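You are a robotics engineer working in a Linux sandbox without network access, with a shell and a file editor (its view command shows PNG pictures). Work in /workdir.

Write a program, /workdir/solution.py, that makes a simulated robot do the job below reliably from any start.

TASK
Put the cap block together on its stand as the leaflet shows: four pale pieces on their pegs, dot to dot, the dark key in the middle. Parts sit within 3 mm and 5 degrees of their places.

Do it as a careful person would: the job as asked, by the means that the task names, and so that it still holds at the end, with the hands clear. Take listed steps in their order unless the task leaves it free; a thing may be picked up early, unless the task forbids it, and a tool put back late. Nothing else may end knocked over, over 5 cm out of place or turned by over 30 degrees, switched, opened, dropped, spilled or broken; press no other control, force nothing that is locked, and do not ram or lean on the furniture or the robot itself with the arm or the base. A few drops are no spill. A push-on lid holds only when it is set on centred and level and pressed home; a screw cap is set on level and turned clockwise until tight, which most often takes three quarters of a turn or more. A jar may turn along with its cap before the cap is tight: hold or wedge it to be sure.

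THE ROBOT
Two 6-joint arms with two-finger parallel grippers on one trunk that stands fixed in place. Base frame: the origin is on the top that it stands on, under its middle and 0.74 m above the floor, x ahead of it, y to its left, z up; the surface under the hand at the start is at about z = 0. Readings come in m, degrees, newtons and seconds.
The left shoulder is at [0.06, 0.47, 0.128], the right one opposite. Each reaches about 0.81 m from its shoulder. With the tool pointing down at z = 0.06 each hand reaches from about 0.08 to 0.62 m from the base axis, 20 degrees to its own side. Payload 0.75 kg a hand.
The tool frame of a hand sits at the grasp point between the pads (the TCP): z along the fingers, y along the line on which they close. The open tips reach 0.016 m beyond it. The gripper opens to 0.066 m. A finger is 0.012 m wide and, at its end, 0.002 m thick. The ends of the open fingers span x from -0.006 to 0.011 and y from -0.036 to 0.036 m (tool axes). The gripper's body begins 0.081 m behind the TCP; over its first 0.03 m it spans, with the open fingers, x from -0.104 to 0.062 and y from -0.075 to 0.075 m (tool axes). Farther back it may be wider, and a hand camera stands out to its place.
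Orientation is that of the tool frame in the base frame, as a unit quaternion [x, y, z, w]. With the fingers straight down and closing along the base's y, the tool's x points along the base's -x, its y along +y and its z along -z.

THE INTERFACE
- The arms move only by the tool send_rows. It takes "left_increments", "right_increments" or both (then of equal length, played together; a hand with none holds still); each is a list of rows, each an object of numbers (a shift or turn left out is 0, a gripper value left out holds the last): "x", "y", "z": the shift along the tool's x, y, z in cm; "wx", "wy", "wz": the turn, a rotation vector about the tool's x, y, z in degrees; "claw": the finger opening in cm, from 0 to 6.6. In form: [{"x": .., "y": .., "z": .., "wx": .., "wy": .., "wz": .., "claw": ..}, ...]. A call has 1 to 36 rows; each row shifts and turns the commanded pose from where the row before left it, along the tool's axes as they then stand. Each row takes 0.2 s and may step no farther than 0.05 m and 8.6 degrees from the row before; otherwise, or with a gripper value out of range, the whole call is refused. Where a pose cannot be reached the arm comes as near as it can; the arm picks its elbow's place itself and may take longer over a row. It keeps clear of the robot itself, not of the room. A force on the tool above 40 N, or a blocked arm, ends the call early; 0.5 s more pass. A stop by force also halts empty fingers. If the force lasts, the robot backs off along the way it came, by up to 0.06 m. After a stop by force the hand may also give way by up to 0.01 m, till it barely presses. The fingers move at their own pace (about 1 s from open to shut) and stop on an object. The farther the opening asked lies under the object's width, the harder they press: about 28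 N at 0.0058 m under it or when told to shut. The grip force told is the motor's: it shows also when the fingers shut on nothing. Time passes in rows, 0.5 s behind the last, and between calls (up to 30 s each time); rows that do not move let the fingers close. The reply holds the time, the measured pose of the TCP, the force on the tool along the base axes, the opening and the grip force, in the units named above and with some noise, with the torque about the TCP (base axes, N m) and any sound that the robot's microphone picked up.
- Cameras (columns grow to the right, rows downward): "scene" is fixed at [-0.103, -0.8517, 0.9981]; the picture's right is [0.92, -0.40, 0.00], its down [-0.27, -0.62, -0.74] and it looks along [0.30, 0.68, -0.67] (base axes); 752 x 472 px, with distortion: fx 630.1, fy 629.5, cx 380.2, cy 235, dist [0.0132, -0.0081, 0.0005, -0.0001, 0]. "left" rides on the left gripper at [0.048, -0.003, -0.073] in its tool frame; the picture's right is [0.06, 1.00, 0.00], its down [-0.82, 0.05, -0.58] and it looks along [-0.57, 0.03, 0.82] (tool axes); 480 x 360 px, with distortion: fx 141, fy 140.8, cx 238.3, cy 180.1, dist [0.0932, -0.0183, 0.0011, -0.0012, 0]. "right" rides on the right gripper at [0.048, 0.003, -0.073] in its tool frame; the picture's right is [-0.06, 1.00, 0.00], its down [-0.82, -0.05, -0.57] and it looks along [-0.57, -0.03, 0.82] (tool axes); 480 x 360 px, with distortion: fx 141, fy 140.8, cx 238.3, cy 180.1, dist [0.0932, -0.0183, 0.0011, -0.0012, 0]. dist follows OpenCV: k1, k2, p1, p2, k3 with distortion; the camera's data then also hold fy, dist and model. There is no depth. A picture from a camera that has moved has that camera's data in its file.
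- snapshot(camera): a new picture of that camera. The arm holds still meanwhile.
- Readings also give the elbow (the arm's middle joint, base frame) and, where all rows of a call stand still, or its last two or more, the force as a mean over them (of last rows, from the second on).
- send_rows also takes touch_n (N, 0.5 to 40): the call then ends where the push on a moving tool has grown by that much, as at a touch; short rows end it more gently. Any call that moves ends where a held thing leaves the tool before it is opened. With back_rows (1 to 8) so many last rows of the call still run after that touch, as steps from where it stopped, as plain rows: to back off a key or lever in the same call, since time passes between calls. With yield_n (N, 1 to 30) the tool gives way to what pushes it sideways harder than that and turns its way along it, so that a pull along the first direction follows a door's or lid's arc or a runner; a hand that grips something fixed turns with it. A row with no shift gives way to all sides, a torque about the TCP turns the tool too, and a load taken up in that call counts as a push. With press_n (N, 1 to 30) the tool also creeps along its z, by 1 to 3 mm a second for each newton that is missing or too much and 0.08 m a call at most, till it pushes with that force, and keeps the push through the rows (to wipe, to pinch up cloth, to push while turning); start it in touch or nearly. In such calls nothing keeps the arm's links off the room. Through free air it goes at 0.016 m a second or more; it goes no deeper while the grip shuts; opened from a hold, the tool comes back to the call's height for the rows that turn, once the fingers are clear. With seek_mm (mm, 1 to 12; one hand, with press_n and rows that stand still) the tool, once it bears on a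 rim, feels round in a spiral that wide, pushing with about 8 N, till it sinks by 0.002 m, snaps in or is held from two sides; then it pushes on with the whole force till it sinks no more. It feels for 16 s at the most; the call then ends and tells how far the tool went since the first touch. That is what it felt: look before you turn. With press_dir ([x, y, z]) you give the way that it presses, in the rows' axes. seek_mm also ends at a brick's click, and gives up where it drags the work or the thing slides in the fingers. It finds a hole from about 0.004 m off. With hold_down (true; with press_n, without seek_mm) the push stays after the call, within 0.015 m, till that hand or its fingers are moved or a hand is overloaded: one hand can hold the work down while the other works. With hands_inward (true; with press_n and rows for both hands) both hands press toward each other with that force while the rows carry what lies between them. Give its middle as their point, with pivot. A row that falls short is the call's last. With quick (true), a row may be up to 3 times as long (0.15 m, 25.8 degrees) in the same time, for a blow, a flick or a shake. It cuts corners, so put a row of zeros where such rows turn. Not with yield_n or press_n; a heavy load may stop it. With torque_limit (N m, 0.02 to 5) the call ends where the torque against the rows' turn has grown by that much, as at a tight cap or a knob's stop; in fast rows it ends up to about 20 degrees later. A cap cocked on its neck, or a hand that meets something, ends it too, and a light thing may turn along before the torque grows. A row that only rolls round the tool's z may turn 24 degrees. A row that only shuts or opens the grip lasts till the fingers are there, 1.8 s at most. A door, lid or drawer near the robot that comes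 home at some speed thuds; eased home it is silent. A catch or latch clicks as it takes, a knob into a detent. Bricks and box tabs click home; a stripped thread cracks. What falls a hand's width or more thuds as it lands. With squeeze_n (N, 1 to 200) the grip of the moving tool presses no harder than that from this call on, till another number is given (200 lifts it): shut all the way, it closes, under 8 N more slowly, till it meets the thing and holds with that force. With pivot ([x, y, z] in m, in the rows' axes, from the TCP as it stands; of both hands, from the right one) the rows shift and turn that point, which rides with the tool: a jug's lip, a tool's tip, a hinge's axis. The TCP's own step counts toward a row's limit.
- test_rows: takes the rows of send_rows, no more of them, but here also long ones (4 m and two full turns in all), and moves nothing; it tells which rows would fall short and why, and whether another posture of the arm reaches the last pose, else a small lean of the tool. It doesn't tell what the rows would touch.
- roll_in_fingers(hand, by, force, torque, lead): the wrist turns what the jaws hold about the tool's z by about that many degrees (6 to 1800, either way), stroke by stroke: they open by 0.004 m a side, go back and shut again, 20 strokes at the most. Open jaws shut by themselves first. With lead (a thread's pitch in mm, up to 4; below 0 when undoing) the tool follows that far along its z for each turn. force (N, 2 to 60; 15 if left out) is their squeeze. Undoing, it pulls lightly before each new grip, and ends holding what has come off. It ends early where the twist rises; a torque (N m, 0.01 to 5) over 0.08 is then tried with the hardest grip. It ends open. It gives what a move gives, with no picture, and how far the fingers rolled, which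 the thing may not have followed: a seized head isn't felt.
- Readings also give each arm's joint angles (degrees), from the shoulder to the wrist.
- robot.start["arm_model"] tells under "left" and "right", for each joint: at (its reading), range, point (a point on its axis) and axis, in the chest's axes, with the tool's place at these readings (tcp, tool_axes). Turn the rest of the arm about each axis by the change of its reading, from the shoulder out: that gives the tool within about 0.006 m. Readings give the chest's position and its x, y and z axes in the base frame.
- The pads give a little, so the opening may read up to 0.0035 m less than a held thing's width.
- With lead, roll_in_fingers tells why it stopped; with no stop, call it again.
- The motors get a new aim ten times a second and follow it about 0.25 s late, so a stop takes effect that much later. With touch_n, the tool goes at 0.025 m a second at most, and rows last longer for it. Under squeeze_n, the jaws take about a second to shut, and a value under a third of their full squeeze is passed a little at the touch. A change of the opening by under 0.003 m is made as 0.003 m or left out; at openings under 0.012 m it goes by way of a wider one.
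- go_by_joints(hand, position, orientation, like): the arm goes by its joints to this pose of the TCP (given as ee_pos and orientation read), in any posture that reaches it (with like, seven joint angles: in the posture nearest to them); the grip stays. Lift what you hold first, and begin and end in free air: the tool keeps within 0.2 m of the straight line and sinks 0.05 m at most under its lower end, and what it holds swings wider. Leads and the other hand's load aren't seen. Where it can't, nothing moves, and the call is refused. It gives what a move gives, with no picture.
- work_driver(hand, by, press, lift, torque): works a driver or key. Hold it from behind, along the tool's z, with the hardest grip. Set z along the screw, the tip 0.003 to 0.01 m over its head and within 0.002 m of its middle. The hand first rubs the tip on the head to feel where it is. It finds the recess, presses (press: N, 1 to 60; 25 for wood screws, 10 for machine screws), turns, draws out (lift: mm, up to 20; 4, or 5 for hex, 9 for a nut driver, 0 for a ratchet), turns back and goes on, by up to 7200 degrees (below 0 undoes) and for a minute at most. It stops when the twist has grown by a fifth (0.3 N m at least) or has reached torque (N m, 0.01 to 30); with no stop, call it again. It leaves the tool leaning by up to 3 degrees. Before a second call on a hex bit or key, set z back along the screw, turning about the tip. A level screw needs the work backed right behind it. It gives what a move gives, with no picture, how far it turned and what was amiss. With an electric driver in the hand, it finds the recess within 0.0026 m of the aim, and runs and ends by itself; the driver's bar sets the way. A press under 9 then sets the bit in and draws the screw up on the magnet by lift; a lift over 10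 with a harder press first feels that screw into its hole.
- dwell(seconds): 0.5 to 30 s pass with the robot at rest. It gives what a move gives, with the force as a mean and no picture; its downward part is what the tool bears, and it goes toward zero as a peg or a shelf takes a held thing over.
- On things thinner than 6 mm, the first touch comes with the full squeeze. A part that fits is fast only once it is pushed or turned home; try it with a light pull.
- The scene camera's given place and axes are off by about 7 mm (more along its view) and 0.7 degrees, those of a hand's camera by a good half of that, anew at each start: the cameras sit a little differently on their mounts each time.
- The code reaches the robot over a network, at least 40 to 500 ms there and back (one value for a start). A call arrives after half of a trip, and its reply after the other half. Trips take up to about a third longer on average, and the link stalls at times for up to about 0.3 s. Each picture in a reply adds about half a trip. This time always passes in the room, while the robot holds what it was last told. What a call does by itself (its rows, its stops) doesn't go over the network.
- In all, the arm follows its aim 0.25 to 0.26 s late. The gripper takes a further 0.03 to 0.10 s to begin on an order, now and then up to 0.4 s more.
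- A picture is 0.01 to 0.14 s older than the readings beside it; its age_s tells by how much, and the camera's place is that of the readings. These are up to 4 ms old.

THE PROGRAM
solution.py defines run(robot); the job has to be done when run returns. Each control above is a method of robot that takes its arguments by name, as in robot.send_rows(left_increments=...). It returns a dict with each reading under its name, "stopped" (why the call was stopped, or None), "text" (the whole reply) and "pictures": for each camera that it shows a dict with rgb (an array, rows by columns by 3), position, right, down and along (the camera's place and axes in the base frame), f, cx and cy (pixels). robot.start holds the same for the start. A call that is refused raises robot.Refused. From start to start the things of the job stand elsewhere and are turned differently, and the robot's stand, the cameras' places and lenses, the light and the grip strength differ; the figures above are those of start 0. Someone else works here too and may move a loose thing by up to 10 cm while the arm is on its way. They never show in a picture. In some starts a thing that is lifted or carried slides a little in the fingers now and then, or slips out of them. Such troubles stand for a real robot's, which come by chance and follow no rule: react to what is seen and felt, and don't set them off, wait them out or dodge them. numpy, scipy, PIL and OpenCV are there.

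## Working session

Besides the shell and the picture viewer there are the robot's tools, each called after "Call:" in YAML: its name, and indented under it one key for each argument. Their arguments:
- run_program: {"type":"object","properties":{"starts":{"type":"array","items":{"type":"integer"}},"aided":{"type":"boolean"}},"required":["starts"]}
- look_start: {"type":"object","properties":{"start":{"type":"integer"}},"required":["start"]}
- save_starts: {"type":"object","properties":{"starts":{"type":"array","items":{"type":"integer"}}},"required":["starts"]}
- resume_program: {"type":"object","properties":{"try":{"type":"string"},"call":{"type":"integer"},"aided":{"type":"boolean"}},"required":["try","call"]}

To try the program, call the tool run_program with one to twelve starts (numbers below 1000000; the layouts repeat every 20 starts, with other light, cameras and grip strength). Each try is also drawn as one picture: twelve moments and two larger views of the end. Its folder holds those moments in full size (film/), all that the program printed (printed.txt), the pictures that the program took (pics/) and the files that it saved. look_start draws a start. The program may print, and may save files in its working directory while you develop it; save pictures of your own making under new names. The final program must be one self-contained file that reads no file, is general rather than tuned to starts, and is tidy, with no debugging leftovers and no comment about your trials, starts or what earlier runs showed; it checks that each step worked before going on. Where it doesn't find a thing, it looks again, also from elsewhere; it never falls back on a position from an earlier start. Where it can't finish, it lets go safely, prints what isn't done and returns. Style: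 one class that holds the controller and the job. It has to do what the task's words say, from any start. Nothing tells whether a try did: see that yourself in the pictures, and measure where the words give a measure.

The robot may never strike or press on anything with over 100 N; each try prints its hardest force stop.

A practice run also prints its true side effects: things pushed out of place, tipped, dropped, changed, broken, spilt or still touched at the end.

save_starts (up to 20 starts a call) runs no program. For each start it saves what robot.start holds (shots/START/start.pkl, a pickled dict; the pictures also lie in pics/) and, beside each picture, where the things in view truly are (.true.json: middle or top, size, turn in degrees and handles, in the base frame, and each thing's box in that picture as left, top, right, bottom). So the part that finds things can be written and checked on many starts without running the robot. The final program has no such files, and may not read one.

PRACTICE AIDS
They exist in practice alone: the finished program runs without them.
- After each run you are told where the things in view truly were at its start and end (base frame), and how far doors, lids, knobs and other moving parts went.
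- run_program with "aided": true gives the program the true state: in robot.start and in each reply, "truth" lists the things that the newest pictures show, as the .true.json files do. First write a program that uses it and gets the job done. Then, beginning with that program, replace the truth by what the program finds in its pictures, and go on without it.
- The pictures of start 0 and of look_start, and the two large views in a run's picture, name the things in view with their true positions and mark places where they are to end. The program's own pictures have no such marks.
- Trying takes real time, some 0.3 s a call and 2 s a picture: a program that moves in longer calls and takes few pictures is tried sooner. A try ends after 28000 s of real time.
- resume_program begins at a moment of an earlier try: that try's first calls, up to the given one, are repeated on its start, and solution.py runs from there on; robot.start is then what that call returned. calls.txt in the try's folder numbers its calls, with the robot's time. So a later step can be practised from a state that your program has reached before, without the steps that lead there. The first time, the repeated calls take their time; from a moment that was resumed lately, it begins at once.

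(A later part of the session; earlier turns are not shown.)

Call:
run_program:
  starts: [21,22,23,24,25,26]

```text
start 21: the program ran to its end; ended at 548 s after 246 calls; force stops 0; side effects: none; picture: runs/009_start21/film.png
truly, at the start (base frame, m): brow piece middle [0.398, 0.182, 0.044], turned -51.0 degrees; nape piece middle [0.293, -0.318, 0.043], turned -18.0 degrees; side piece middle [0.426, -0.201, 0.043], turned 163.0 degrees; side piece middle [0.286, 0.403, 0.043], turned -150.0 degrees; block key middle [0.539, -0.002, 0.044], turned 10.0 degrees; cap block leaflet middle [0.692, 0.081, 0.133], turned -91.0 degrees
truly, at the end (base frame, m): brow piece middle [0.277, 0.02, 0.094], turned -90.0 degrees; nape piece middle [0.393, 0.02, 0.093], turned -90.0 degrees; side piece middle [0.335, 0.072, 0.093], turned -90.0 degrees; side piece middle [0.334, -0.033, 0.093], turned -90.0 degrees; block key middle [0.335, 0.019, 0.094], turned -90.0 degrees
 0.62 0.38]
 #231 see left {'st': '2/19', 'br': '11/11', 'gr': '39/41', 'bl': '42/44', 'ke': '109/119'} ['bl', 'gr', 'ke'] grip [-0.72 -0.03 79.87] [ 0.05 -0.44  0.07] w0.0482 key blk [ -0.68   1.12 102.05] [0.77 0.66 0.33]
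  #232 t518 drive l   at [337.93  26.55 221.23] miss [-0.5  -0.72 -1.83] [-0.08  0.09 -0.18] F[  4. -10.   2.]  key blk [-0.62 -0.83 91.49] [-0.08  0.09 -0.18]
 #233 see left {'st': '1/15', 'br': '11/11', 'gr': '39/41', 'bl': '41/42', 'ke': '109/119'} ['bl', 'gr', 'ke'] grip [-0.74 -0.02 79.89] [ 0.03 -0.46  0.11] w0.0482 key blk [-1.2  -0.76 91.53] [ 0.08  0.15 -0.1 ]
  #234 t520 drive l T at [338.24  26.56 207.29] miss [-0.18 -0.72 -0.79] [ 0.12  0.05 -0.19] F[ 4. -9.  2.]  key blk [-0.25 -0.56 77.53] [ 0.12  0.05 -0.2 ]
  #235 t523 drive l T at [338.27  26.55 154.69] miss [-0.2  -0.72 -1.01] [ 0.23  0.01 -0.03] F[ 4. -8. -0.]  key blk [-0.22 -0.41 24.93] [ 0.23  0.01 -0.03]
 #236 see left {'br': '12/12', 'gr': '39/42', 'bl': '37/41', 'ke': '74/86'} ['bl', 'gr', 'ke'] grip [-0.65 -0.01 79.9 ] [ 0.02 -0.54  0.07] w0.0482 key blk [-0.61 -0.67 25.9 ] [0.13 0.14 0.05]
INSERT key True
  #237 t526 drive l T at [338.33  26.4  155.7 ] miss [ 0.18 -0.02  0.03] [-0.18 -0.04  0.06] F[ 2. -6. -0.]  key blk [-0.37 -0.94 25.93] [-0.05  0.1   0.11]
  #238 fingers left 0.066 0.0659 0.0
  #239 t530 drive l   at [326.72  25.65 208.46] miss [ 1.55 -0.72  1.84] [-0.08 -0.14 -0.14] F[ 2. -1. -3.]  
  #240 fingers left 0 0.0 25.9
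  #241 t534 drive l   at [340.55  25.26 170.63] miss [-2.37  0.92  3.94] [-0.36 -0.22 -0.12] F[0. 0. 2.]  
  #242 t536 drive l T at [343.1   23.55 154.65] miss [ 0.16 -0.79  4.96] [-0.71 -0.34 -0.06] F[-2.  3.  7.]  
  #243 t539 drive l   at [327.72  24.97 205.14] miss [ 0.99 -0.69 -3.31] [ 0.12  0.   -0.08] F[ 0. -2. -2.]  
  #244 fingers left 0.066 0.0659 0.1
PRESSKEY key blk [-0. -0.  0.] [0. 0. 0.]
 #245 see left {'st': '15/25', 'br': '11/11', 'na': '8/9', 'gr': '50/51', 'bl': '50/50', 'ke': '64/67'} ['bl', 'gr', 'ke', 'st'] 
LETGO key blk [ 0.32 -0.21 -0.5 ] [0.01 0.02 0.  ] misfit 0.66
  #246 t547 drive l   at [278.68 470.11 306.66] miss [-1.32  0.11  6.66] [ 0.31 -1.16 -0.23] F[2. 0. 3.]  
END brow blk [-0.15  0.38  0.35] [-0.03  0.06  0.05]
END nape blk [ 0.16  0.42 -0.13] [0.04 0.14 0.15]
END green side blk [ 5.86  0.19 -1.95] [-0.47  0.99 -3.79]
END black side blk [ 0.13 -0.34  0.05] [ 0.03 -0.65  0.44]
END key blk [ 0.32 -0.21 -0.5 ] [0.01 0.02 0.  ]
END stand [339.31  27.27  49.86] [-0.   -0.05  0.08] cpu 57 calls 246

start 22: the program ran to its end; ended at 509 s after 195 calls; force stops 0; side effects: none; picture: runs/009_start22/film.png
truly, at the start (base frame, m): brow piece middle [0.065, 0.263, 0.044], turned -44.0 degrees; nape piece middle [0.032, -0.245, 0.043], turned -40.0 degrees; side piece middle [0.337, -0.229, 0.043], turned -129.0 degrees; side piece middle [0.249, 0.357, 0.043], turned 84.0 degrees; block key middle [0.253, 0.256, 0.044], turned 32.0 degrees; cap block leaflet middle [0.524, 0.09, 0.133], turned -94.0 degrees
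truly, at the end (base frame, m): brow piece middle [0.127, 0.07, 0.094], turned -91.0 degrees; nape piece middle [0.243, 0.07, 0.093], turned -90.0 degrees; side piece middle [0.185, 0.122, 0.093], turned -90.0 degrees; side piece middle [0.264, 0.299, 0.043], turned 67.0 degrees; block key middle [0.281, 0.196, 0.022], turned 24.0 degrees
 -0.12] misfit 1.36
PLAN black side [236.07 358.52  43.11] ('left', 'toolz', array([ 0.,  0., -1.]), 'toolx', array([-1.,  0.,  0.]), 'at', array([  0., -51.,  50.]), False)
  #178 t474 drive l   at [239.93 356.07 131.11] miss [ 3.68 -1.53  1.01] [-0.23 -0.32  0.01] F[1. 1. 2.]  
  refit key True 42 51
  keyev 106.0 124
 #179 see left {'st': '0/16', 'gr': '13/13', 'bl': '127/127', 'ke': '42/51'} ['bl', 'ke'] 
  #180 t476 drive l   at [235.73 358.62 110.76] miss [-0.59  0.98  0.71] [ 0.11 -0.17  0.08] F[-1.  0.  2.]  
  keyev 121.3 124
 #181 see left {'st': '0/2', 'bl': '139/139', 'ke': '55/60'} ['bl', 'ke'] 
  #182 t480 drive l   at [235.32 357.    83.45] miss [-1.07 -0.74  1.43] [-0.06  0.39 -0.04] F[0. 0. 0.]  
  keyev 122.1 124
 #183 see left {'bl': '152/152', 'ke': '42/45'} ['bl', 'ke'] 
  #184 t483 drive l   at [236.99 358.59  50.43] miss [0.59 0.8  0.43] [ 0.02 -0.27  0.01] F[-0. -1.  2.]  
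  keyev 121.1 124
 #185 see left {'bl': '186/186', 'ke': '19/20'} ['bl', 'ke'] 
  #186 fingers left 0 0.0503 31.9
  keyev 119.7 124
 #187 see left {'bl': '181/185', 'ke': '20/21'} ['bl', 'ke'] grip [ -0.8  -50.45  49.7 ] [-0.23  0.01 -0.41] w0.0503 
  #188 t489 drive l   at [237.22 359.42  79.92] miss [-0.16  0.2   0.34] [ 0.02 -0.21 -0.15] F[-0. -0. -4.]  
  keyev 117.4 124
 #189 see left {'bl': '181/185', 'ke': '29/32'} ['bl', 'ke'] grip [ -0.83 -50.48  49.72] [-0.29 -0.06 -0.41] w0.0503 
PICK black side True
  STOP stopped in row 6 (left hand): the held thing left the tool; the commanded pose is now the measured one
  #191 t494 drive l   at [242.07 356.98 209.5 ] miss [ 66.   358.09  69.98] [ -1.57   0.68 173.8 ] F[ 2. -1.  0.] STOPPED 
  #192 fingers left 0.066 0.066 0.1
FIND black side
  NO ROUTE
  NO ROUTE
  NO ROUTE
  #194 t508 drive l   at [201.51 381.76 401.92] miss [-6.36  2.77  3.81] [-0.68 -1.08 -0.35] F[ 0. -1.  4.]  
  refit key False 4 22
  found black side [251.11 302.52  42.99] [ -0.    -0.   158.24]
 #195 see left {'st': '10/58', 'br': '25/27', 'na': '17/18', 'gr': '31/36', 'ke': '4/22'} ['bl', 'br', 'gr', 'na'] 
PLAN black side [251.11 302.52  42.99] None
Not done: no grip reaches the black side.
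END brow blk [-0.01  0.53  0.14] [ 0.07 -0.11 -0.17]
END nape blk [-0.01 -0.57 -0.4 ] [-0.1   0.13 -0.55]
END green side blk [-1.65  0.15 -0.12] [0.97 1.88 1.19]
END black side blk [ 78.19 281.94 -49.73] [  0.06  -0.02 157.45]
END key blk [ 67.73 185.82 -49.88] [  0.06  -0.02 123.01]
END stand [175.82  71.45  49.77] [-0.02 -0.04  0.79] cpu 71 calls 195

start 23: the program ran to its end; ended at 520 s after 242 calls; force stops 0; side effects: none; picture: runs/009_start23/film.png
truly, at the start (base frame, m): brow piece middle [0.275, 0.205, 0.044], turned -105.0 degrees; nape piece middle [0.319, -0.18, 0.043], turned -20.0 degrees; side piece middle [0.458, -0.086, 0.043], turned -7.0 degrees; side piece middle [0.413, 0.277, 0.043], turned 176.0 degrees; block key middle [0.426, 0.114, 0.044], turned -99.0 degrees; cap block leaflet middle [0.672, 0.122, 0.133], turned -93.0 degrees
truly, at the end (base frame, m): brow piece middle [0.277, 0.02, 0.094], turned -90.0 degrees; nape piece middle [0.393, 0.02, 0.093], turned -90.0 degrees; side piece middle [0.335, 0.072, 0.093], turned -90.0 degrees; side piece middle [0.335, -0.033, 0.093], turned -90.0 degrees; block key middle [0.336, 0.02, 0.094], turned -90.0 degrees
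  #226 t485 drive l   at [331.06  21.97 223.56] miss [1.26 0.39 0.21] [0.28 0.05 0.02] F[ 5. -9.  2.]  key blk [ 1.19  0.79 93.53] [0.28 0.05 0.02]
  #227 t487 drive l   at [329.48  21.68 222.23] miss [-0.31  0.11 -1.12] [-0.17  0.16 -0.04] F[ 4. -8.  2.]  key blk [-0.53 -0.13 92.2 ] [-0.17  0.16 -0.04]
  refit nape True 12 21
  refit key True 99 120
 #228 see left {'st': '0/30', 'na': '12/21', 'gr': '28/28', 'bl': '22/22', 'ke': '99/120'} ['bl', 'gr', 'ke', 'na'] grip [-0.45 -0.37 80.06] [ 0.24  0.47 -0.19] w0.0484 key blk [-0.34 -1.31 92.47] [-0.3   0.06  0.01]
  #229 t489 drive l T at [330.35  21.8  209.1 ] miss [0.56 0.25 0.74] [-0.08 -0.13 -0.  ] F[ 5. -8.  2.]  key blk [ 0.74  0.14 79.06] [-0.08 -0.13 -0.  ]
  #230 t492 drive l T at [330.85  21.43 156.84] miss [ 1.04 -0.12  1.88] [-0.07 -0.3   0.07] F[ 2. -6.  0.]  key blk [ 1.45 -0.22 26.8 ] [-0.07 -0.3   0.07]
 #231 see left {'br': '10/14', 'na': '20/20', 'gr': '42/42', 'bl': '44/45', 'ke': '112/121'} ['bl', 'gr', 'ke', 'na'] grip [-0.89 -0.39 79.86] [ 0.17 -0.05 -0.17] w0.0484 key blk [ 1.24 -1.3  27.11] [-0.02  0.09 -0.09]
INSERT key True
  #232 t494 drive l T at [331.39  21.29 157.65] miss [0.67 1.03 0.7 ] [ 0.12 -0.36  0.09] F[ 3. -4. -1.]  key blk [ 2.41 -0.09 27.82] [ 0.11 -0.27 -0.  ]
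  #233 fingers left 0.066 0.066 0.1
  #234 t498 drive l   at [318.49  20.5  211.98] miss [ 0.12 -0.6   3.39] [-0.56 -0.33 -0.14] F[ 1. -1. -2.]  
  #235 fingers left 0 0.0 23.5
  #236 t503 drive l   at [330.19  18.85 169.95] miss [ 0.14 -0.16  4.15] [-0.7  -0.26  0.1 ] F[-0.  0.  1.]  
  #237 t505 drive l T at [330.55  18.41 153.37] miss [ 0.49 -0.6   4.57] [-0.42 -0.38 -0.22] F[-1.  1.  6.]  
  #238 t508 drive l   at [318.11  20.11 210.18] miss [-0.38 -0.39 -1.8 ] [ 0.01 -0.13 -0.11] F[ 0. -1. -2.]  
  #239 fingers left 0.066 0.066 0.1
PRESSKEY key blk [-0. -0.  0.] [0. 0. 0.]
 #240 see left {'st': '0/5', 'br': '8/11', 'na': '13/13', 'gr': '40/40', 'bl': '45/45', 'ke': '63/66'} ['bl', 'gr', 'ke'] 
LETGO key blk [ 0.04 -0.15  0.47] [ 0.06  0.1  -0.03] misfit 0.62
  #242 t520 drive l   at [276.22 471.9  305.58] miss [-3.78  1.9   5.58] [ 0.17 -0.8   0.01] F[ 2. -1.  2.]  
END brow blk [-0.02  0.43  0.58] [-0.05 -0.1   0.12]
END nape blk [ 0.36 -0.44 -0.13] [-0.38  0.03  0.33]
END green side blk [ 0.45 -0.03  0.08] [-0.2   0.14  0.08]
END black side blk [-0.64 -0.21  0.09] [ 0.09  0.66 -0.73]
END key blk [ 0.04 -0.15  0.47] [ 0.06  0.1  -0.03]
END stand [330.29  21.9   49.98] [-0.   -0.03 -0.06] cpu 58 calls 242

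start 24: the program ran to its end; ended at 737 s after 272 calls; force stops 0; side effects: none; picture: runs/009_start24/film.png
truly, at the start (base frame, m): brow piece middle [0.297, 0.176, 0.044], turned -94.0 degrees; nape piece middle [0.314, -0.259, 0.043], turned -25.0 degrees; side piece middle [0.202, -0.12, 0.043], turned 69.0 degrees; side piece middle [0.393, 0.345, 0.043], turned 56.0 degrees; block key middle [0.453, 0.228, 0.044], turned -88.0 degrees; cap block leaflet middle [0.515, -0.077, 0.133], turned -94.0 degrees
truly, at the end (base frame, m): brow piece middle [0.227, 0.02, 0.094], turned -90.0 degrees; nape piece middle [0.342, 0.019, 0.093], turned -90.0 degrees; side piece middle [0.284, 0.072, 0.093], turned -90.0 degrees; side piece middle [0.341, 0.142, 0.027], turned -27.0 degrees; block key middle [0.46, 0.185, 0.044], turned -22.0 degrees
218.65 280.21 195.75] miss [-0.75  2.02 -1.25] [ 0.37  0.17 -0.29] F[ 2. -3.  1.]  
  refit key True 28 38
  keyev 20.8 68
 #250 see left {'ke': '28/38'} ['ke'] 
  TEXT stops so far: 1
  #251 t665 drive l   at [491.84 274.67 192.26] miss [ 2.65  2.65 -4.74] [-0.01  0.26  0.17] F[-5.  2. -2.]  
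  refit key True 28 34
  keyev 17.4 68
 #252 see left {'st': '0/5', 'br': '7/7', 'na': '16/16', 'gr': '1/1', 'ke': '28/34'} ['ke', 'na'] 
  TEXT stops so far: 1
  #253 t674 drive l   at [ 70.39  95.94 196.57] miss [ 0.22 -0.83 -0.43] [ 0.56 -0.18  0.1 ] F[ 1. -5.  1.]  
 #254 see left {'st': '9/16', 'br': '12/12'} ['st'] 
  TEXT stops so far: 1
  TEXT stops so far: 1
  #256 t686 drive l   at [279.14 468.47 303.56] miss [-0.86 -1.53  3.56] [-0.36 -0.76  0.35] F[3. 0. 2.]  
  TEXT stops so far: 1
  #257 t692 drive r   at [ 131.35 -103.08  196.43] miss [ 1.52  0.14 -0.57] [-0.45  0.66 -0.02] F[2. 4. 2.]  
 #258 see right {'st': '36/43'} ['st'] 
  TEXT stops so far: 1
  #259 t698 drive r   at [ 279.62 -470.97  301.1 ] miss [-0.38 -0.97  1.1 ] [-0.54 -0.64 -0.1 ] F[3. 0. 3.]  
  TEXT stops so far: 1
  TEXT stops so far: 1
  #261 t708 drive l   at [ 71.08 293.93 197.26] miss [0.28 0.8  0.26] [-0.33 -0.34 -0.41] F[-0. -2.  1.]  
 #262 see left {'st': '24/33', 'br': '1/1', 'gr': '3/6'} ['st'] 
  TEXT stops so far: 1
  TEXT stops so far: 1
  #264 t718 drive l   at [283.68 469.57 296.62] miss [ 3.68 -0.43 -3.38] [-0.47  0.3  -0.01] F[-2. -0. -2.]  
  TEXT stops so far: 1
  #265 t724 drive r   at [ 392.59 -326.92  193.56] miss [-1.48 -0.43 -3.44] [0.12 0.54 0.06] F[4. 2. 2.]  
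 #266 see right {} [] 
  TEXT stops so far: 1
  #267 t728 drive r   at [ 262.78 -321.82  198.57] miss [ 2.18 -0.01  1.57] [ 0.15 -0.36  0.17] F[3. 2. 1.]  
 #268 see right {} [] 
  TEXT stops so far: 1
  #269 t732 drive r   at [ 509.61 -327.69  193.27] miss [-1.2   0.29 -3.73] [-0.28  0.57  0.  ] F[-5. -2. -0.]  
 #270 see right {} [] 
  TEXT stops so far: 1
  #271 t737 drive r   at [ 127.43 -306.23  202.05] miss [-1.77  0.64  5.05] [ 0.84 -0.08 -0.03] F[1. 2. 2.]  
 #272 see right {'st': '7/26', 'br': '14/16'} ['br'] 
Not done: the black side is not to be seen.
END brow blk [0.53 0.01 1.25] [ 0.03 -0.41 -0.19]
END nape blk [-0.   -0.96  1.13] [-0.73  0.3  -1.58]
END green side blk [-1.12 -1.22  0.5 ] [-1.29  0.63 -0.52]
END black side blk [ 89.52 127.42  19.04] [ 4.21 -2.17  2.57]
END key blk [174.26 164.94 -50.04] [-0.01  0.04 67.85]
END stand [281.75  19.4   49.91] [ 0.03 -0.03  0.26] cpu 94 calls 272

start 25: the program ran to its end; ended at 429 s after 213 calls; force stops 0; side effects: none; picture: runs/009_start25/film.png
truly, at the start (base frame, m): brow piece middle [0.228, 0.098, 0.044], turned -102.0 degrees; nape piece middle [0.29, -0.284, 0.043], turned -14.0 degrees; side piece middle [0.128, -0.163, 0.043], turned -130.0 degrees; side piece middle [0.431, -0.013, 0.043], turned -154.0 degrees; block key middle [0.367, 0.176, 0.044], turned 16.0 degrees; cap block leaflet middle [0.626, -0.205, 0.133], turned -90.0 degrees
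truly, at the end (base frame, m): brow piece middle [0.227, -0.08, 0.094], turned -90.0 degrees; nape piece middle [0.343, -0.08, 0.093], turned -90.0 degrees; side piece middle [0.285, -0.027, 0.093], turned -90.0 degrees; side piece middle [0.285, -0.132, 0.093], turned -90.0 degrees; block key middle [0.284, -0.079, 0.094], turned -90.0 degrees
 [ 0.61 -0.32  0.13]
  #197 t397 drive r   at [282.26 -72.39 228.32] miss [ 1.15 -0.07  0.88] [ 0.25 -0.01  0.07] F[0. 0. 0.]  key blk [ 1.17  0.29 94.2 ] [ 0.25 -0.01  0.07]
  #198 t398 drive r   at [281.06 -72.9  226.97] miss [-0.04 -0.57 -0.47] [-0.09  0.34  0.19] F[ 0. -1. -0.]  key blk [-0.55 -0.71 92.86] [-0.09  0.34  0.19]
 #199 see right {'st': '0/50', 'na': '24/24', 'gr': '43/43', 'bl': '42/43', 'ke': '98/106'} ['bl', 'gr', 'ke', 'na'] grip [ 1.25  0.33 84.27] [-0.25  1.42  0.09] w0.0484 key blk [-0.95 -0.29 93.25] [-0.05  0.34 -0.  ]
  #200 t400 drive r T at [280.78 -71.12 211.39] miss [-0.34  1.17 -1.05] [-0.19  0.13 -0.02] F[3. 5. 1.]  key blk [-0.53  0.89 77.27] [-0.19  0.13 -0.02]
  #201 t403 drive r T at [280.73 -71.07 155.03] miss [-0.45  1.18  0.52] [ 0.03 -0.22  0.12] F[-0.  1.  2.]  key blk [-0.11  1.23 20.91] [ 0.03 -0.22  0.12]
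  refit key True 70 87
 #202 see right {'br': '14/14', 'na': '0/13', 'gr': '49/50', 'bl': '47/47', 'ke': '70/87'} ['bl', 'gr', 'ke'] grip [ 1.12  0.3  84.28] [-0.18  1.39  0.08] w0.0484 key blk [-0.54  1.61 21.59] [ 0.19 -0.21  0.1 ]
INSERT key True
  #203 t405 drive r T at [280.88 -71.28 154.05] miss [ 0.74 -0.34 -1.67] [-0.26  0.03 -0.03] F[-2. -2. -1.]  key blk [ 0.14  0.89 19.92] [-0.07 -0.18  0.07]
  #204 fingers right 0.066 0.066 0.1
  #205 t408 drive r   at [281.64 -70.43 200.28] miss [-0.2   0.68 -0.78] [0.01 0.12 0.01] F[ 0.  0. -2.]  
  #206 fingers right 0 0.0 19.2
  #207 t412 drive r   at [272.35 -75.22 164.8 ] miss [ 0.06  0.38 -0.55] [-0.15  0.1  -0.32] F[3. 5. 1.]  
  #208 t414 drive r T at [272.31 -74.32 153.64] miss [0.   1.26 5.28] [ 0.42 -0.25 -0.05] F[-0. -2. 12.]  
  #209 t416 drive r   at [281.34 -70.53 201.14] miss [-0.3  -0.1   0.87] [ 0.24 -0.23  0.34] F[-3. -6. -3.]  
  #210 fingers right 0.066 0.066 0.0
PRESSKEY key blk [0.   0.   0.34] [0. 0. 0.]
 #211 see right {'st': '0/37', 'br': '8/10', 'na': '21/21', 'gr': '53/53', 'bl': '48/48', 'ke': '68/70'} ['bl', 'gr', 'ke', 'na'] 
LETGO key blk [-0.07  0.36  0.1 ] [-0.16  0.03 -0.19] misfit 0.72
  #213 t429 drive r   at [ 277.11 -471.15  303.06] miss [-2.89 -1.15  3.06] [-0.24 -1.11 -0.39] F[2. 0. 3.]  
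END brow blk [-0.01  0.41 -0.15] [-0.34 -0.6  -0.32]
END nape blk [ 0.17 -0.23  0.11] [-0.11 -0.17  0.04]
END green side blk [0.98 1.26 0.35] [ 0.26 -0.3  -0.59]
END black side blk [-0.92  0.09  0.76] [-0.26 -0.15 -0.21]
END key blk [-0.07  0.36  0.1 ] [-0.16  0.03 -0.19]
END stand [279.98 -72.48  49.85] [ 0.04 -0.05  0.44] cpu 47 calls 213

start 26: the program ran to its end; ended at 272 s after 108 calls; force stops 0; side effects: none; picture: runs/009_start26/film.png
truly, at the start (base frame, m): brow piece middle [0.132, 0.116, 0.044], turned -76.0 degrees; nape piece middle [0.14, -0.192, 0.043], turned -40.0 degrees; side piece middle [0.313, -0.252, 0.043], turned 32.0 degrees; side piece middle [0.31, 0.003, 0.043], turned -174.0 degrees; block key middle [0.285, 0.168, 0.044], turned -144.0 degrees; cap block leaflet middle [0.522, 0.058, 0.133], turned -96.0 degrees
truly, at the end (base frame, m): brow piece middle [0.128, -0.03, 0.094], turned -90.0 degrees; nape piece middle [0.243, -0.03, 0.093], turned -90.0 degrees; side piece middle [0.185, 0.023, 0.093], turned -90.0 degrees; side piece middle [0.31, 0.003, 0.043], turned -174.0 degrees; block key middle [0.285, 0.168, 0.044], turned -144.0 degrees; cap block leaflet middle [0.522, 0.058, 0.133], turned -96.0 degrees
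 #97 t254 drive r   at [181.76  30.64 127.87] miss [-0.13  0.   -1.44] [-0.47  0.05  0.11] F[ 2.  8. -1.]  green side blk [-0.18  4.59 28.56] [-0.47  0.05  0.11]
  keyev 120.7 -55
 #98 see right {'st': '4/9', 'na': '54/55', 'gr': '118/119', 'ke': '37/39'} ['gr', 'ke', 'na'] grip [ 0.85 51.38 49.47] [ 0.93 -0.15 -0.19] w0.0516 green side blk [-0.05  4.81 28.81] [-0.42 -0.23  0.09]
  #99 t256 drive r   at [181.39  26.61 119.74] miss [-0.45 -0.06 -0.64] [ 0.24 -0.07 -0.12] F[ 2.  8. -2.]  green side blk [-0.39  1.15 20.36] [ 0.24 -0.07 -0.12]
  keyev 120.6 -55
 #100 see right {'st': '3/7', 'na': '38/39', 'gr': '112/113', 'ke': '36/37'} ['gr', 'ke', 'na'] grip [ 0.84 51.37 49.49] [ 0.94 -0.15 -0.18] w0.0516 green side blk [-0.65  1.43 20.37] [ 0.19 -0.2  -0.04]
  #101 t259 drive r T at [182.2   25.44 110.52] miss [ 0.38 -0.73  5.13] [ 0.24  0.18 -0.11] F[-0. -1.  1.]  green side blk [ 0.22 -0.03 11.13] [ 0.24  0.18 -0.11]
  #102 t261 drive r T at [182.22  25.44 103.44] miss [ 0.4  -0.23  5.05] [ 0.12  0.18 -0.09] F[ 0. -1.  2.]  green side blk [ 0.25 -0.12  4.05] [ 0.12  0.18 -0.09]
  #103 t263 drive r T at [182.03  25.6  100.24] miss [ 0.21 -0.07  5.85] [ 0.12  0.18 -0.08] F[-1. -2.  1.]  green side blk [0.06 0.03 0.85] [ 0.12  0.18 -0.08]
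  keyev 119.0 -55
 #104 see right {'st': '2/29', 'br': '0/3', 'gr': '84/96', 'ke': '22/23'} ['gr', 'ke'] grip [ 0.87 51.35 49.55] [ 0.85 -0.15 -0.2 ] w0.0516 green side blk [0.28 0.52 0.72] [ 0.17 -0.03 -0.03]
INSERT green side True
  #105 t265 drive r T at [181.88  25.57 101.  ] miss [-0.21 -0.45  0.83] [-0.06  0.08 -0.18] F[-0. -1. -2.]  green side blk [-0.01  0.02  1.54] [ 0.12  0.05 -0.21]
  #106 fingers right 0.066 0.0656 0.2
  #107 t271 drive r   at [182.26  24.14 182.25] miss [ 0.54 -0.06  0.91] [ 0.35 -0.11 -0.27] F[ 0.  1. -3.]  
  refit brow True 16 19
  keyev 120.6 -55
 #108 see right {'st': '50/82', 'br': '15/19', 'na': '45/49', 'gr': '68/70', 'bl': '12/12', 'ke': '57/61'} ['br', 'gr', 'ke', 'na', 'st'] 
LETGO green side blk [-0.06  0.99  0.48] [-0.09  0.07 -0.1 ] misfit 1.37
PLAN black side [306.37   6.58  42.93] None
Not done: no grip reaches the black side.
END brow blk [ 0.37  0.01 -0.2 ] [-0.12 -0.07 -0.24]
END nape blk [-0.12  0.36  0.39] [ 0.02  0.04 -0.15]
END green side blk [-0.06  0.99  0.48] [-0.09  0.07 -0.1 ]
END black side blk [125.18  84.51 -49.97] [ -0.01  -0.02 -83.9 ]
END key blk [ 99.94 198.55 -49.96] [ -0.01   0.   -54.41]
END stand [180.84 -25.68  49.9 ] [ 0.01 -0.01 -0.16] cpu 35 calls 108
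```

View /workdir/runs/009_start22/film.png

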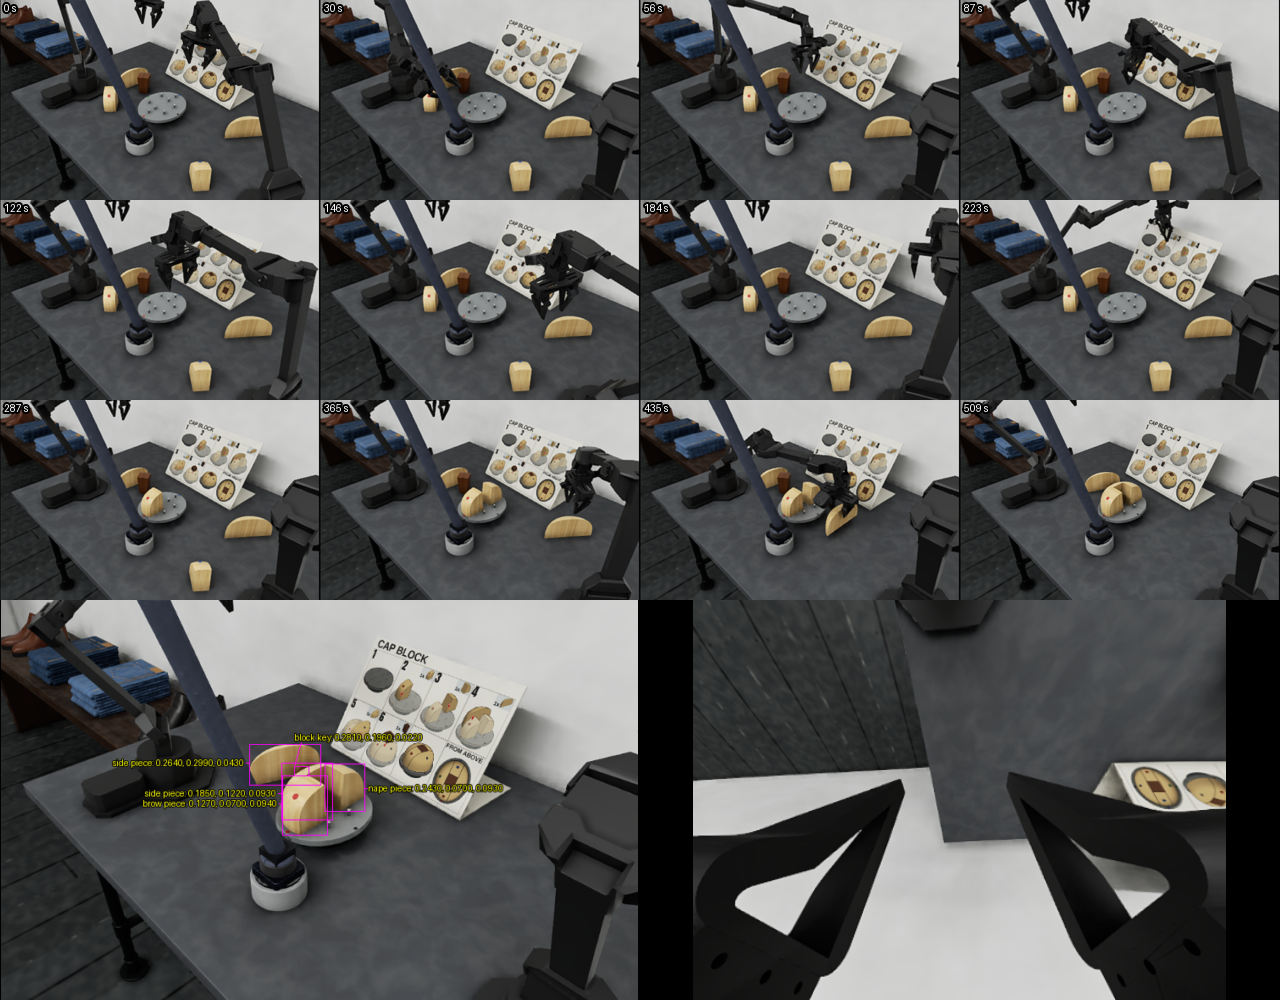

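```bash
cd /workdir/runs; for s in 21 22 23 24 25 26; do echo == $s; grep -E "PLAN|PICK|INSERT|LETGO|FEEL|STOP|FIND|found|ROUTE|Not done|SOUND" 009_start$s/printed.txt | cut -c1-200 | sed 's/array//g'; done
```

```text
== 21
  found nape [ 290.61 -299.12   42.81] [-0.    0.   72.32]
  found black side [282.1  417.04  42.98] [ -0.     0.   -60.38]
  found key [531.23  17.65  43.66] [  0.     0.   -78.31]
FIND stand
  found stand [337.82  30.65  49.99] [-0.    0.   -0.13]
  found brow [400.17 191.76  43.39] [ 0.    0.   38.66]
FIND green side
  found green side [ 430.22 -192.96   43.  ] [  -0.      0.   -107.23]
PLAN brow [401.3  188.1   43.38] ('left', 'toolz', ([ 0.,  0., -1.]), 'toolx', ([-1.,  0.,  0.]), 'at', ([-55.,   0.,  47.]), False)
PICK brow True
  STOP stopped in row 3 (left hand): it sank and bears again, or is held from two sides; the commanded pose is now th
  #58 FEEL t 159.0 brow blk [0.06 0.3  0.27] [-1.34 -0.69  0.17]
INSERT brow True
LETGO brow blk [-0.38  0.58  0.21] [-0.01  0.09  0.03] misfit 0.73
PLAN nape [ 297.89 -311.84   42.87] ('right', 'toolz', ([ 0.37,  0.  , -0.93]), 'toolx', ([ 0.93, -0.  ,  0.37]), 'at', ([53.,  0., 47.]), False)
PICK nape True
INSERT nape True
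LETGO nape blk [0.07 0.58 0.24] [ 0.07  0.21 -0.15] misfit 0.81
PLAN green side [ 430.23 -193.48   42.96] ('right', 'toolz', ([ 0.,  0., -1.]), 'toolx', ([ 1., -0.,  0.]), 'at', ([ 0., 51., 50.]), (([ 0.13, -0.04,  0.  ]), ([ -0.,  -0., -9
  found green side [ 339.46 -182.6    42.98] [   0.      0.   -105.49]
PICK green side False
PLAN green side [ 339.46 -182.6    42.98] ('right', 'toolz', ([ 0.,  0., -1.]), 'toolx', ([ 1., -0.,  0.]), 'at', ([ 0., 51., 50.]), (([ 0.13, -0.04,  0.  ]), ([ -0.,  -0., -9
PICK green side True
LETGO green side blk [-159.68 -117.48  -49.74] [ -0.02   0.   -90.29] misfit 335.71
PLAN green side [179.63 -39.31  43.07] ('left', 'toolz', ([ 0.,  0., -1.]), 'toolx', ([-1.,  0.,  0.]), 'at', ([ 0., 51., 50.]), False)
PICK green side True
INSERT green side True
LETGO green side blk [ 0.17 -0.17  0.2 ] [-0.21  0.41  0.17] misfit 1.14
PLAN black side [289.31 409.74  42.99] ('left', 'toolz', ([ 0.,  0., -1.]), 'toolx', ([-1.,  0.,  0.]), 'at', ([  0., -51.,  50.]), (([0.19, 0.08, 0.  ]), ([ -0.,  -0., -90.])
PICK black side True
LETGO black side blk [-199.05  104.47  -49.81] [ -0.03   0.02 -89.99] misfit 279.34
PLAN black side [140.25  79.4   42.98] ('right', 'toolz', ([ 0.,  0., -1.]), 'toolx', ([ 1., -0.,  0.]), 'at', ([  0., -51.,  50.]), False)
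PICK black side True
INSERT black side True
LETGO black side blk [-0.51 -0.05  0.  ] [-0.17 -0.04 -0.09] misfit 0.61
PLAN key [543.78   4.64  43.5 ] ('left', 'toolz', ([-0.72,  0.  , -0.69]), 'toolx', ([-0.69,  0.  ,  0.72]), 'at', ([ 0.,  0., 80.]), (([0.3, 0.2, 0. ]), ([0., 0., 0.])))
PICK key True
LETGO key blk [-41.45 171.51 -49.87] [-0.01  0.04 -0.04] misfit 183.37
PLAN key [298.16 198.6   43.67] ('left', 'toolz', ([ 0.24,  0.  , -0.97]), 'toolx', ([-0.97,  0.  , -0.24]), 'at', ([ 0.,  0., 80.]), False)
PICK key True
INSERT key True
LETGO key blk [ 0.32 -0.21 -0.5 ] [0.01 0.02 0.  ] misfit 0.66
== 22
  found stand [162.58  71.77  50.  ] [-0.    0.    0.32]
  found brow [ 39.99 264.83  43.39] [ 0.    0.   46.36]
  found key [226.42 258.99  43.66] [  0.     0.   -55.53]
  NO ROUTE
  NO ROUTE
  NO ROUTE
  NO ROUTE
  NO ROUTE
  found green side [ 329.13 -230.53   42.98] [  0.    -0.   -38.13]
  NO ROUTE
  NO ROUTE
  NO ROUTE
  NO ROUTE
  NO ROUTE
  NO ROUTE
  NO ROUTE
  NO ROUTE
  NO ROUTE
FIND nape
  found nape [  26.12 -246.02   42.82] [ 0.   -0.   49.85]
FIND black side
  found black side [236.13 358.5   43.02] [  0.     0.01 175.22]
PLAN brow [ 54.56 262.12  43.55] ('left', 'toolz', ([ 0.,  0., -1.]), 'toolx', ([-1.,  0.,  0.]), 'at', ([-55.,   0.,  47.]), False)
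PICK brow True
INSERT brow True
LETGO brow blk [0.01 0.68 0.11] [ 0.06  0.08 -0.06] misfit 0.74
PLAN nape [  26.15 -244.69   42.84] ('right', 'toolz', ([ 0.37,  0.  , -0.93]), 'toolx', ([ 0.93, -0.  ,  0.37]), 'at', ([53.,  0., 47.]), False)
PICK nape True
INSERT nape True
LETGO nape blk [ 0.95  0.03 -0.14] [-0.25 -0.57  0.1 ] misfit 1.11
PLAN green side [ 331.2  -226.25   42.98] ('right', 'toolz', ([ 0.,  0., -1.]), 'toolx', ([-1.,  0.,  0.]), 'at', ([ 0., 51., 50.]), (([ 0.22, -0.13,  0.  ]), ([0., 0., 0.])))
PICK green side True
LETGO green side blk [  40.71 -204.13  -49.79] [ 0.01  0.03 -0.97] misfit 215.42
PLAN green side [219.01 -80.12  42.97] ('left', 'toolz', ([ 0.12,  0.  , -0.99]), 'toolx', ([ 0.99, -0.  ,  0.12]), 'at', ([ 0., 51., 50.]), False)
PICK green side True
INSERT green side True
LETGO green side blk [ 0.49 -0.26  0.37] [ 0.63 -0.52 -0.12] misfit 1.36
PLAN black side [236.07 358.52  43.11] ('left', 'toolz', ([ 0.,  0., -1.]), 'toolx', ([-1.,  0.,  0.]), 'at', ([  0., -51.,  50.]), False)
PICK black side True
  STOP stopped in row 6 (left hand): the held thing left the tool; the commanded pose is now the measured one
  #191 t494 drive l   at [242.07 356.98 209.5 ] miss [ 66.   358.09  69.98] [ -1.57   0.68 173.8 ] F[ 2. -1.  0.] STOPPED 
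FIND black side
  NO ROUTE
  NO ROUTE
  NO ROUTE
  found black side [251.11 302.52  42.99] [ -0.    -0.   158.24]
PLAN black side [251.11 302.52  42.99] None
Not done: no grip reaches the black side.
== 23
  found stand [329.99  27.01  50.  ] [ 0.   -0.   -0.56]
  found green side [450.47 -83.44  42.97] [-0.   -0.   83.42]
  found black side [405.56 279.09  42.98] [ -0.     0.   -93.65]
  found key [418.5  116.66  43.66] [ -0.     0.   171.21]
  found nape [ 310.07 -179.19   42.82] [ 0.    0.   70.14]
  found brow [269.87 205.61  43.39] [  0.     0.   -14.52]
PLAN brow [269.87 205.61  43.39] ('left', 'toolz', ([ 0.,  0., -1.]), 'toolx', ([-1.,  0.,  0.]), 'at', ([-55.,   0.,  47.]), False)
PICK brow True
INSERT brow True
LETGO brow blk [-0.34  0.53  0.3 ] [-0.08  0.2   0.16] misfit 0.77
PLAN nape [ 313.78 -179.66   42.82] ('right', 'toolz', ([ 0.37,  0.  , -0.93]), 'toolx', ([ 0.93, -0.  ,  0.37]), 'at', ([53.,  0., 47.]), False)
PICK nape True
INSERT nape True
LETGO nape blk [0.49 0.56 0.02] [ 0.44 -0.05  0.5 ] misfit 1.12
PLAN green side [453.42 -85.54  42.75] ('right', 'toolz', ([ 0.,  0., -1.]), 'toolx', ([-1.,  0.,  0.]), 'at', ([ 0., 51., 50.]), (([0.19, 0.08, 0.  ]), ([ 0.,  0., 90.])))
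PICK green side True
LETGO green side blk [-189.59    6.54  -49.95] [ 0.01  0.02 90.  ] misfit 287.09
PLAN green side [141.03  80.51  42.99] ('left', 'toolz', ([ 0.,  0., -1.]), 'toolx', ([ 1., -0.,  0.]), 'at', ([ 0., 51., 50.]), False)
PICK green side True
INSERT green side True
LETGO green side blk [0.72 0.47 0.18] [-0.06  0.12 -0.13] misfit 1.14
PLAN black side [409.18 279.5   42.92] ('left', 'toolz', ([ 0.,  0., -1.]), 'toolx', ([-1.,  0.,  0.]), 'at', ([  0., -51.,  50.]), (([0.19, 0.08, 0.  ]), ([ -0.,  -0., -90.])
PICK black side True
LETGO black side blk [-189.14  109.1   -49.94] [ -0.01   0.02 -90.16] misfit 270.79
PLAN black side [141.38  79.37  42.97] ('right', 'toolz', ([ 0.,  0., -1.]), 'toolx', ([ 1., -0.,  0.]), 'at', ([  0., -51.,  50.]), False)
PICK black side True
INSERT black side True
LETGO black side blk [ 0.14  0.43 -0.66] [ 0.32 -0.05 -0.48] misfit 1.36
PLAN key [421.84 116.51  43.85] ('left', 'toolz', ([-0.12,  0.  , -0.99]), 'toolx', ([ 0.99, -0.  , -0.12]), 'at', ([ 0.,  0., 80.]), (([0.34, 0.2 , 0.  ]), ([  0.,   0., 135.
PICK key True
LETGO key blk [ 10.22 177.53 -49.97] [  0.03   0.01 135.12] misfit 243.85
PLAN key [341.12 199.44  43.66] ('left', 'toolz', ([ 0.24,  0.  , -0.97]), 'toolx', ([ 0.97, -0.  ,  0.24]), 'at', ([ 0.,  0., 80.]), False)
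PICK key True
INSERT key True
LETGO key blk [ 0.04 -0.15  0.47] [ 0.06  0.1  -0.03] misfit 0.62
== 24
  found stand [284.56  14.04  50.  ] [0.   0.   0.41]
  found brow [296.19 170.91  43.39] [-0.    0.   -3.19]
  found nape [ 316.55 -264.09   42.81] [-0.    0.   65.81]
  found key [450.89 224.48  43.66] [   0.      0.   -177.22]
FIND green side
  found green side [ 198.44 -120.08   43.  ] [  0.     0.01 158.67]
FIND black side
  found black side [388.61 343.52  43.01] [  0.     0.01 146.59]
PLAN brow [294.3  174.7   43.54] ('left', 'toolz', ([ 0.,  0., -1.]), 'toolx', ([-1.,  0.,  0.]), 'at', ([-55.,   0.,  47.]), False)
PICK brow True
INSERT brow True
LETGO brow blk [-0.5  -0.38  0.63] [ 0.01 -0.02 -0.3 ] misfit 1.07
PLAN nape [ 312.25 -258.45   42.8 ] ('right', 'toolz', ([ 0.24,  0.  , -0.97]), 'toolx', ([ 0.97, -0.  ,  0.24]), 'at', ([53.,  0., 47.]), False)
PICK nape True
INSERT nape True
LETGO nape blk [-0.76 -0.08  0.16] [ 0.23 -0.14  0.19] misfit 1.18
PLAN green side [ 200.2  -120.26   43.08] ('right', 'toolz', ([ 0.,  0., -1.]), 'toolx', ([ 1., -0.,  0.]), 'at', ([ 0., 51., 50.]), (([ 0.18, -0.04,  0.  ]), ([  0.,   0., 13
PICK green side True
LETGO green side blk [-142.6  -149.88  -49.77] [  0.01   0.05 134.43] misfit 289.14
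PLAN green side [139.87 -79.18  43.  ] ('left', 'toolz', ([ 0.,  0., -1.]), 'toolx', ([ 1., -0.,  0.]), 'at', ([ 0., 51., 50.]), False)
PICK green side True
INSERT green side True
LETGO green side blk [-0.17  0.71  0.55] [ 0.15 -0.12 -0.24] misfit 1.16
PLAN black side [388.8  343.63  42.99] ('left', 'toolz', ([ 0.12,  0.  , -0.99]), 'toolx', ([ 0.99, -0.  ,  0.12]), 'at', ([  0., -51.,  50.]), False)
PICK black side True
  NO ROUTE
  STOP stopped in row 20 (left hand): the arm was blocked; the commanded pose is now the measured one
  #184 t436 drive l   at [368.74  93.52 118.99] miss [ 86.65 129.26 -10.97] [ 4.18 -2.2   2.63] F[-2.  3. -2.] STOPPED 
INSERT black side False
FIND black side
  found key [454.89 186.24  43.66] [ 0.   -0.   68.45]
Not done: the black side is not to be seen.
== 25
  found stand [276.93 -67.77  50.  ] [ 0.   -0.    2.19]
  found brow [217.04 108.66  43.39] [  0.     0.   -11.86]
  found green side [ 117.22 -150.86   42.97] [  0.     0.   -39.68]
  found black side [418.22   0.27  42.96] [  0.   -0.  -63.3]
  found key [352.88 187.91  43.66] [ -0.     0.   -73.35]
  found nape [ 285.58 -273.77   42.8 ] [-0.   -0.   77.73]
PLAN brow [220.89 105.02  43.35] ('left', 'toolz', ([ 0.5 ,  0.  , -0.87]), 'toolx', ([-0.87,  0.  , -0.5 ]), 'at', ([-55.,   0.,  47.]), False)
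PICK brow True
INSERT brow True
LETGO brow blk [ 0.25 -0.04  0.93] [ 0.15 -0.06 -0.34] misfit 1.15
PLAN nape [ 285.98 -276.59   42.81] ('right', 'toolz', ([ 0.,  0., -1.]), 'toolx', ([-1.,  0.,  0.]), 'at', ([53.,  0., 47.]), False)
PICK nape True
INSERT nape True
LETGO nape blk [ 0.13 -0.42  0.68] [-0.23  0.02  0.  ] misfit 0.91
PLAN green side [ 123.21 -156.4    43.07] ('right', 'toolz', ([ 0.,  0., -1.]), 'toolx', ([ 1., -0.,  0.]), 'at', ([ 0., 51., 50.]), False)
PICK green side True
  STOP stopped in row 3 (right hand): it sank and bears again, or is held from two sides; the commanded pose is now t
  #100 FEEL t 207.0 green side blk [ 1.6   1.   -0.47] [ 1.22 -0.45 -0.43]
INSERT green side True
LETGO green side blk [ 0.92  1.29 -0.06] [ 0.24 -0.36 -0.45] misfit 2.24
PLAN black side [425.5   -4.73  42.83] ('right', 'toolz', ([-0.24,  0.  , -0.97]), 'toolx', ([-0.97,  0.  ,  0.24]), 'at', ([  0., -51.,  57.]), False)
PICK black side True
INSERT black side True
LETGO black side blk [-0.57  0.19  1.17] [-0.07 -0.52 -0.07] misfit 2.13
PLAN key [360.3  184.24  43.62] ('left', 'toolz', ([ 0.,  0., -1.]), 'toolx', ([ 1., -0.,  0.]), 'at', ([ 0.,  0., 80.]), (([0.14, 0.04, 0.  ]), ([  0.,   0., 180.])))
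PICK key True
LETGO key blk [-139.91  113.25  -49.86] [  0.07   0.07 179.51] misfit 256.62
PLAN key [139.64  39.53  43.65] ('right', 'toolz', ([ 0.,  0., -1.]), 'toolx', ([ 1., -0.,  0.]), 'at', ([ 0.,  0., 80.]), False)
  STOP stopped in row 6 (right hand): the held thing left the tool; the commanded pose is now the measured one
  #170 t333 drive r   at [143.5   37.47 105.92] miss [ 1.51 -0.55 -3.68] [-0.22 -0.43  0.02] F[ 0. -1. -0.] STOPPED 
PICK key False
FIND key
  found key [138.25  38.73  43.67] [ -0.     0.   178.31]
PLAN key [138.25  38.73  43.67] ('right', 'toolz', ([ 0.,  0., -1.]), 'toolx', ([ 1., -0.,  0.]), 'at', ([ 0.,  0., 80.]), False)
PICK key True
INSERT key True
LETGO key blk [-0.07  0.36  0.1 ] [-0.16  0.03 -0.19] misfit 0.72
== 26
  found stand [176.64 -18.17  50.  ] [0.   0.   0.22]
  found brow [124.69 129.19  43.39] [-0.    0.   13.04]
  found black side [303.14  14.8   42.96] [ -0.    -0.   -83.87]
  found key [278.88 181.01  43.66] [  0.     0.   -53.26]
  found nape [ 134.84 -184.92   42.82] [ 0.    0.   50.48]
  NO ROUTE
  NO ROUTE
  NO ROUTE
  NO ROUTE
  NO ROUTE
  NO ROUTE
  NO ROUTE
  NO ROUTE
  NO ROUTE
  found green side [ 307.3  -247.04   42.98] [  0.     0.   122.13]
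  NO ROUTE
  NO ROUTE
  NO ROUTE
  NO ROUTE
  NO ROUTE
  NO ROUTE
  NO ROUTE
  NO ROUTE
PLAN brow [128.52 121.25  43.47] ('left', 'toolz', ([-0.12,  0.  , -0.99]), 'toolx', ([-0.99,  0.  ,  0.12]), 'at', ([-55.,   0.,  47.]), False)
  NO ROUTE
PICK brow True
INSERT brow True
LETGO brow blk [0.51 0.09 0.47] [-0.12 -0.2  -0.28] misfit 0.85
PLAN nape [ 135.8  -187.72   42.81] ('right', 'toolz', ([ 0.,  0., -1.]), 'toolx', ([-1.,  0.,  0.]), 'at', ([53.,  0., 47.]), False)
PICK nape True
INSERT nape True
LETGO nape blk [-0.1   0.36  0.38] [-0.05  0.13 -0.16] misfit 0.7
PLAN green side [ 308.31 -248.04   42.99] ('right', 'toolz', ([ 0.,  0., -1.]), 'toolx', ([ 1., -0.,  0.]), 'at', ([ 0., 51., 50.]), False)
PICK green side True
INSERT green side True
LETGO green side blk [-0.06  0.99  0.48] [-0.09  0.07 -0.1 ] misfit 1.37
PLAN black side [306.37   6.58  42.93] None
Not done: no grip reaches the black side.
```

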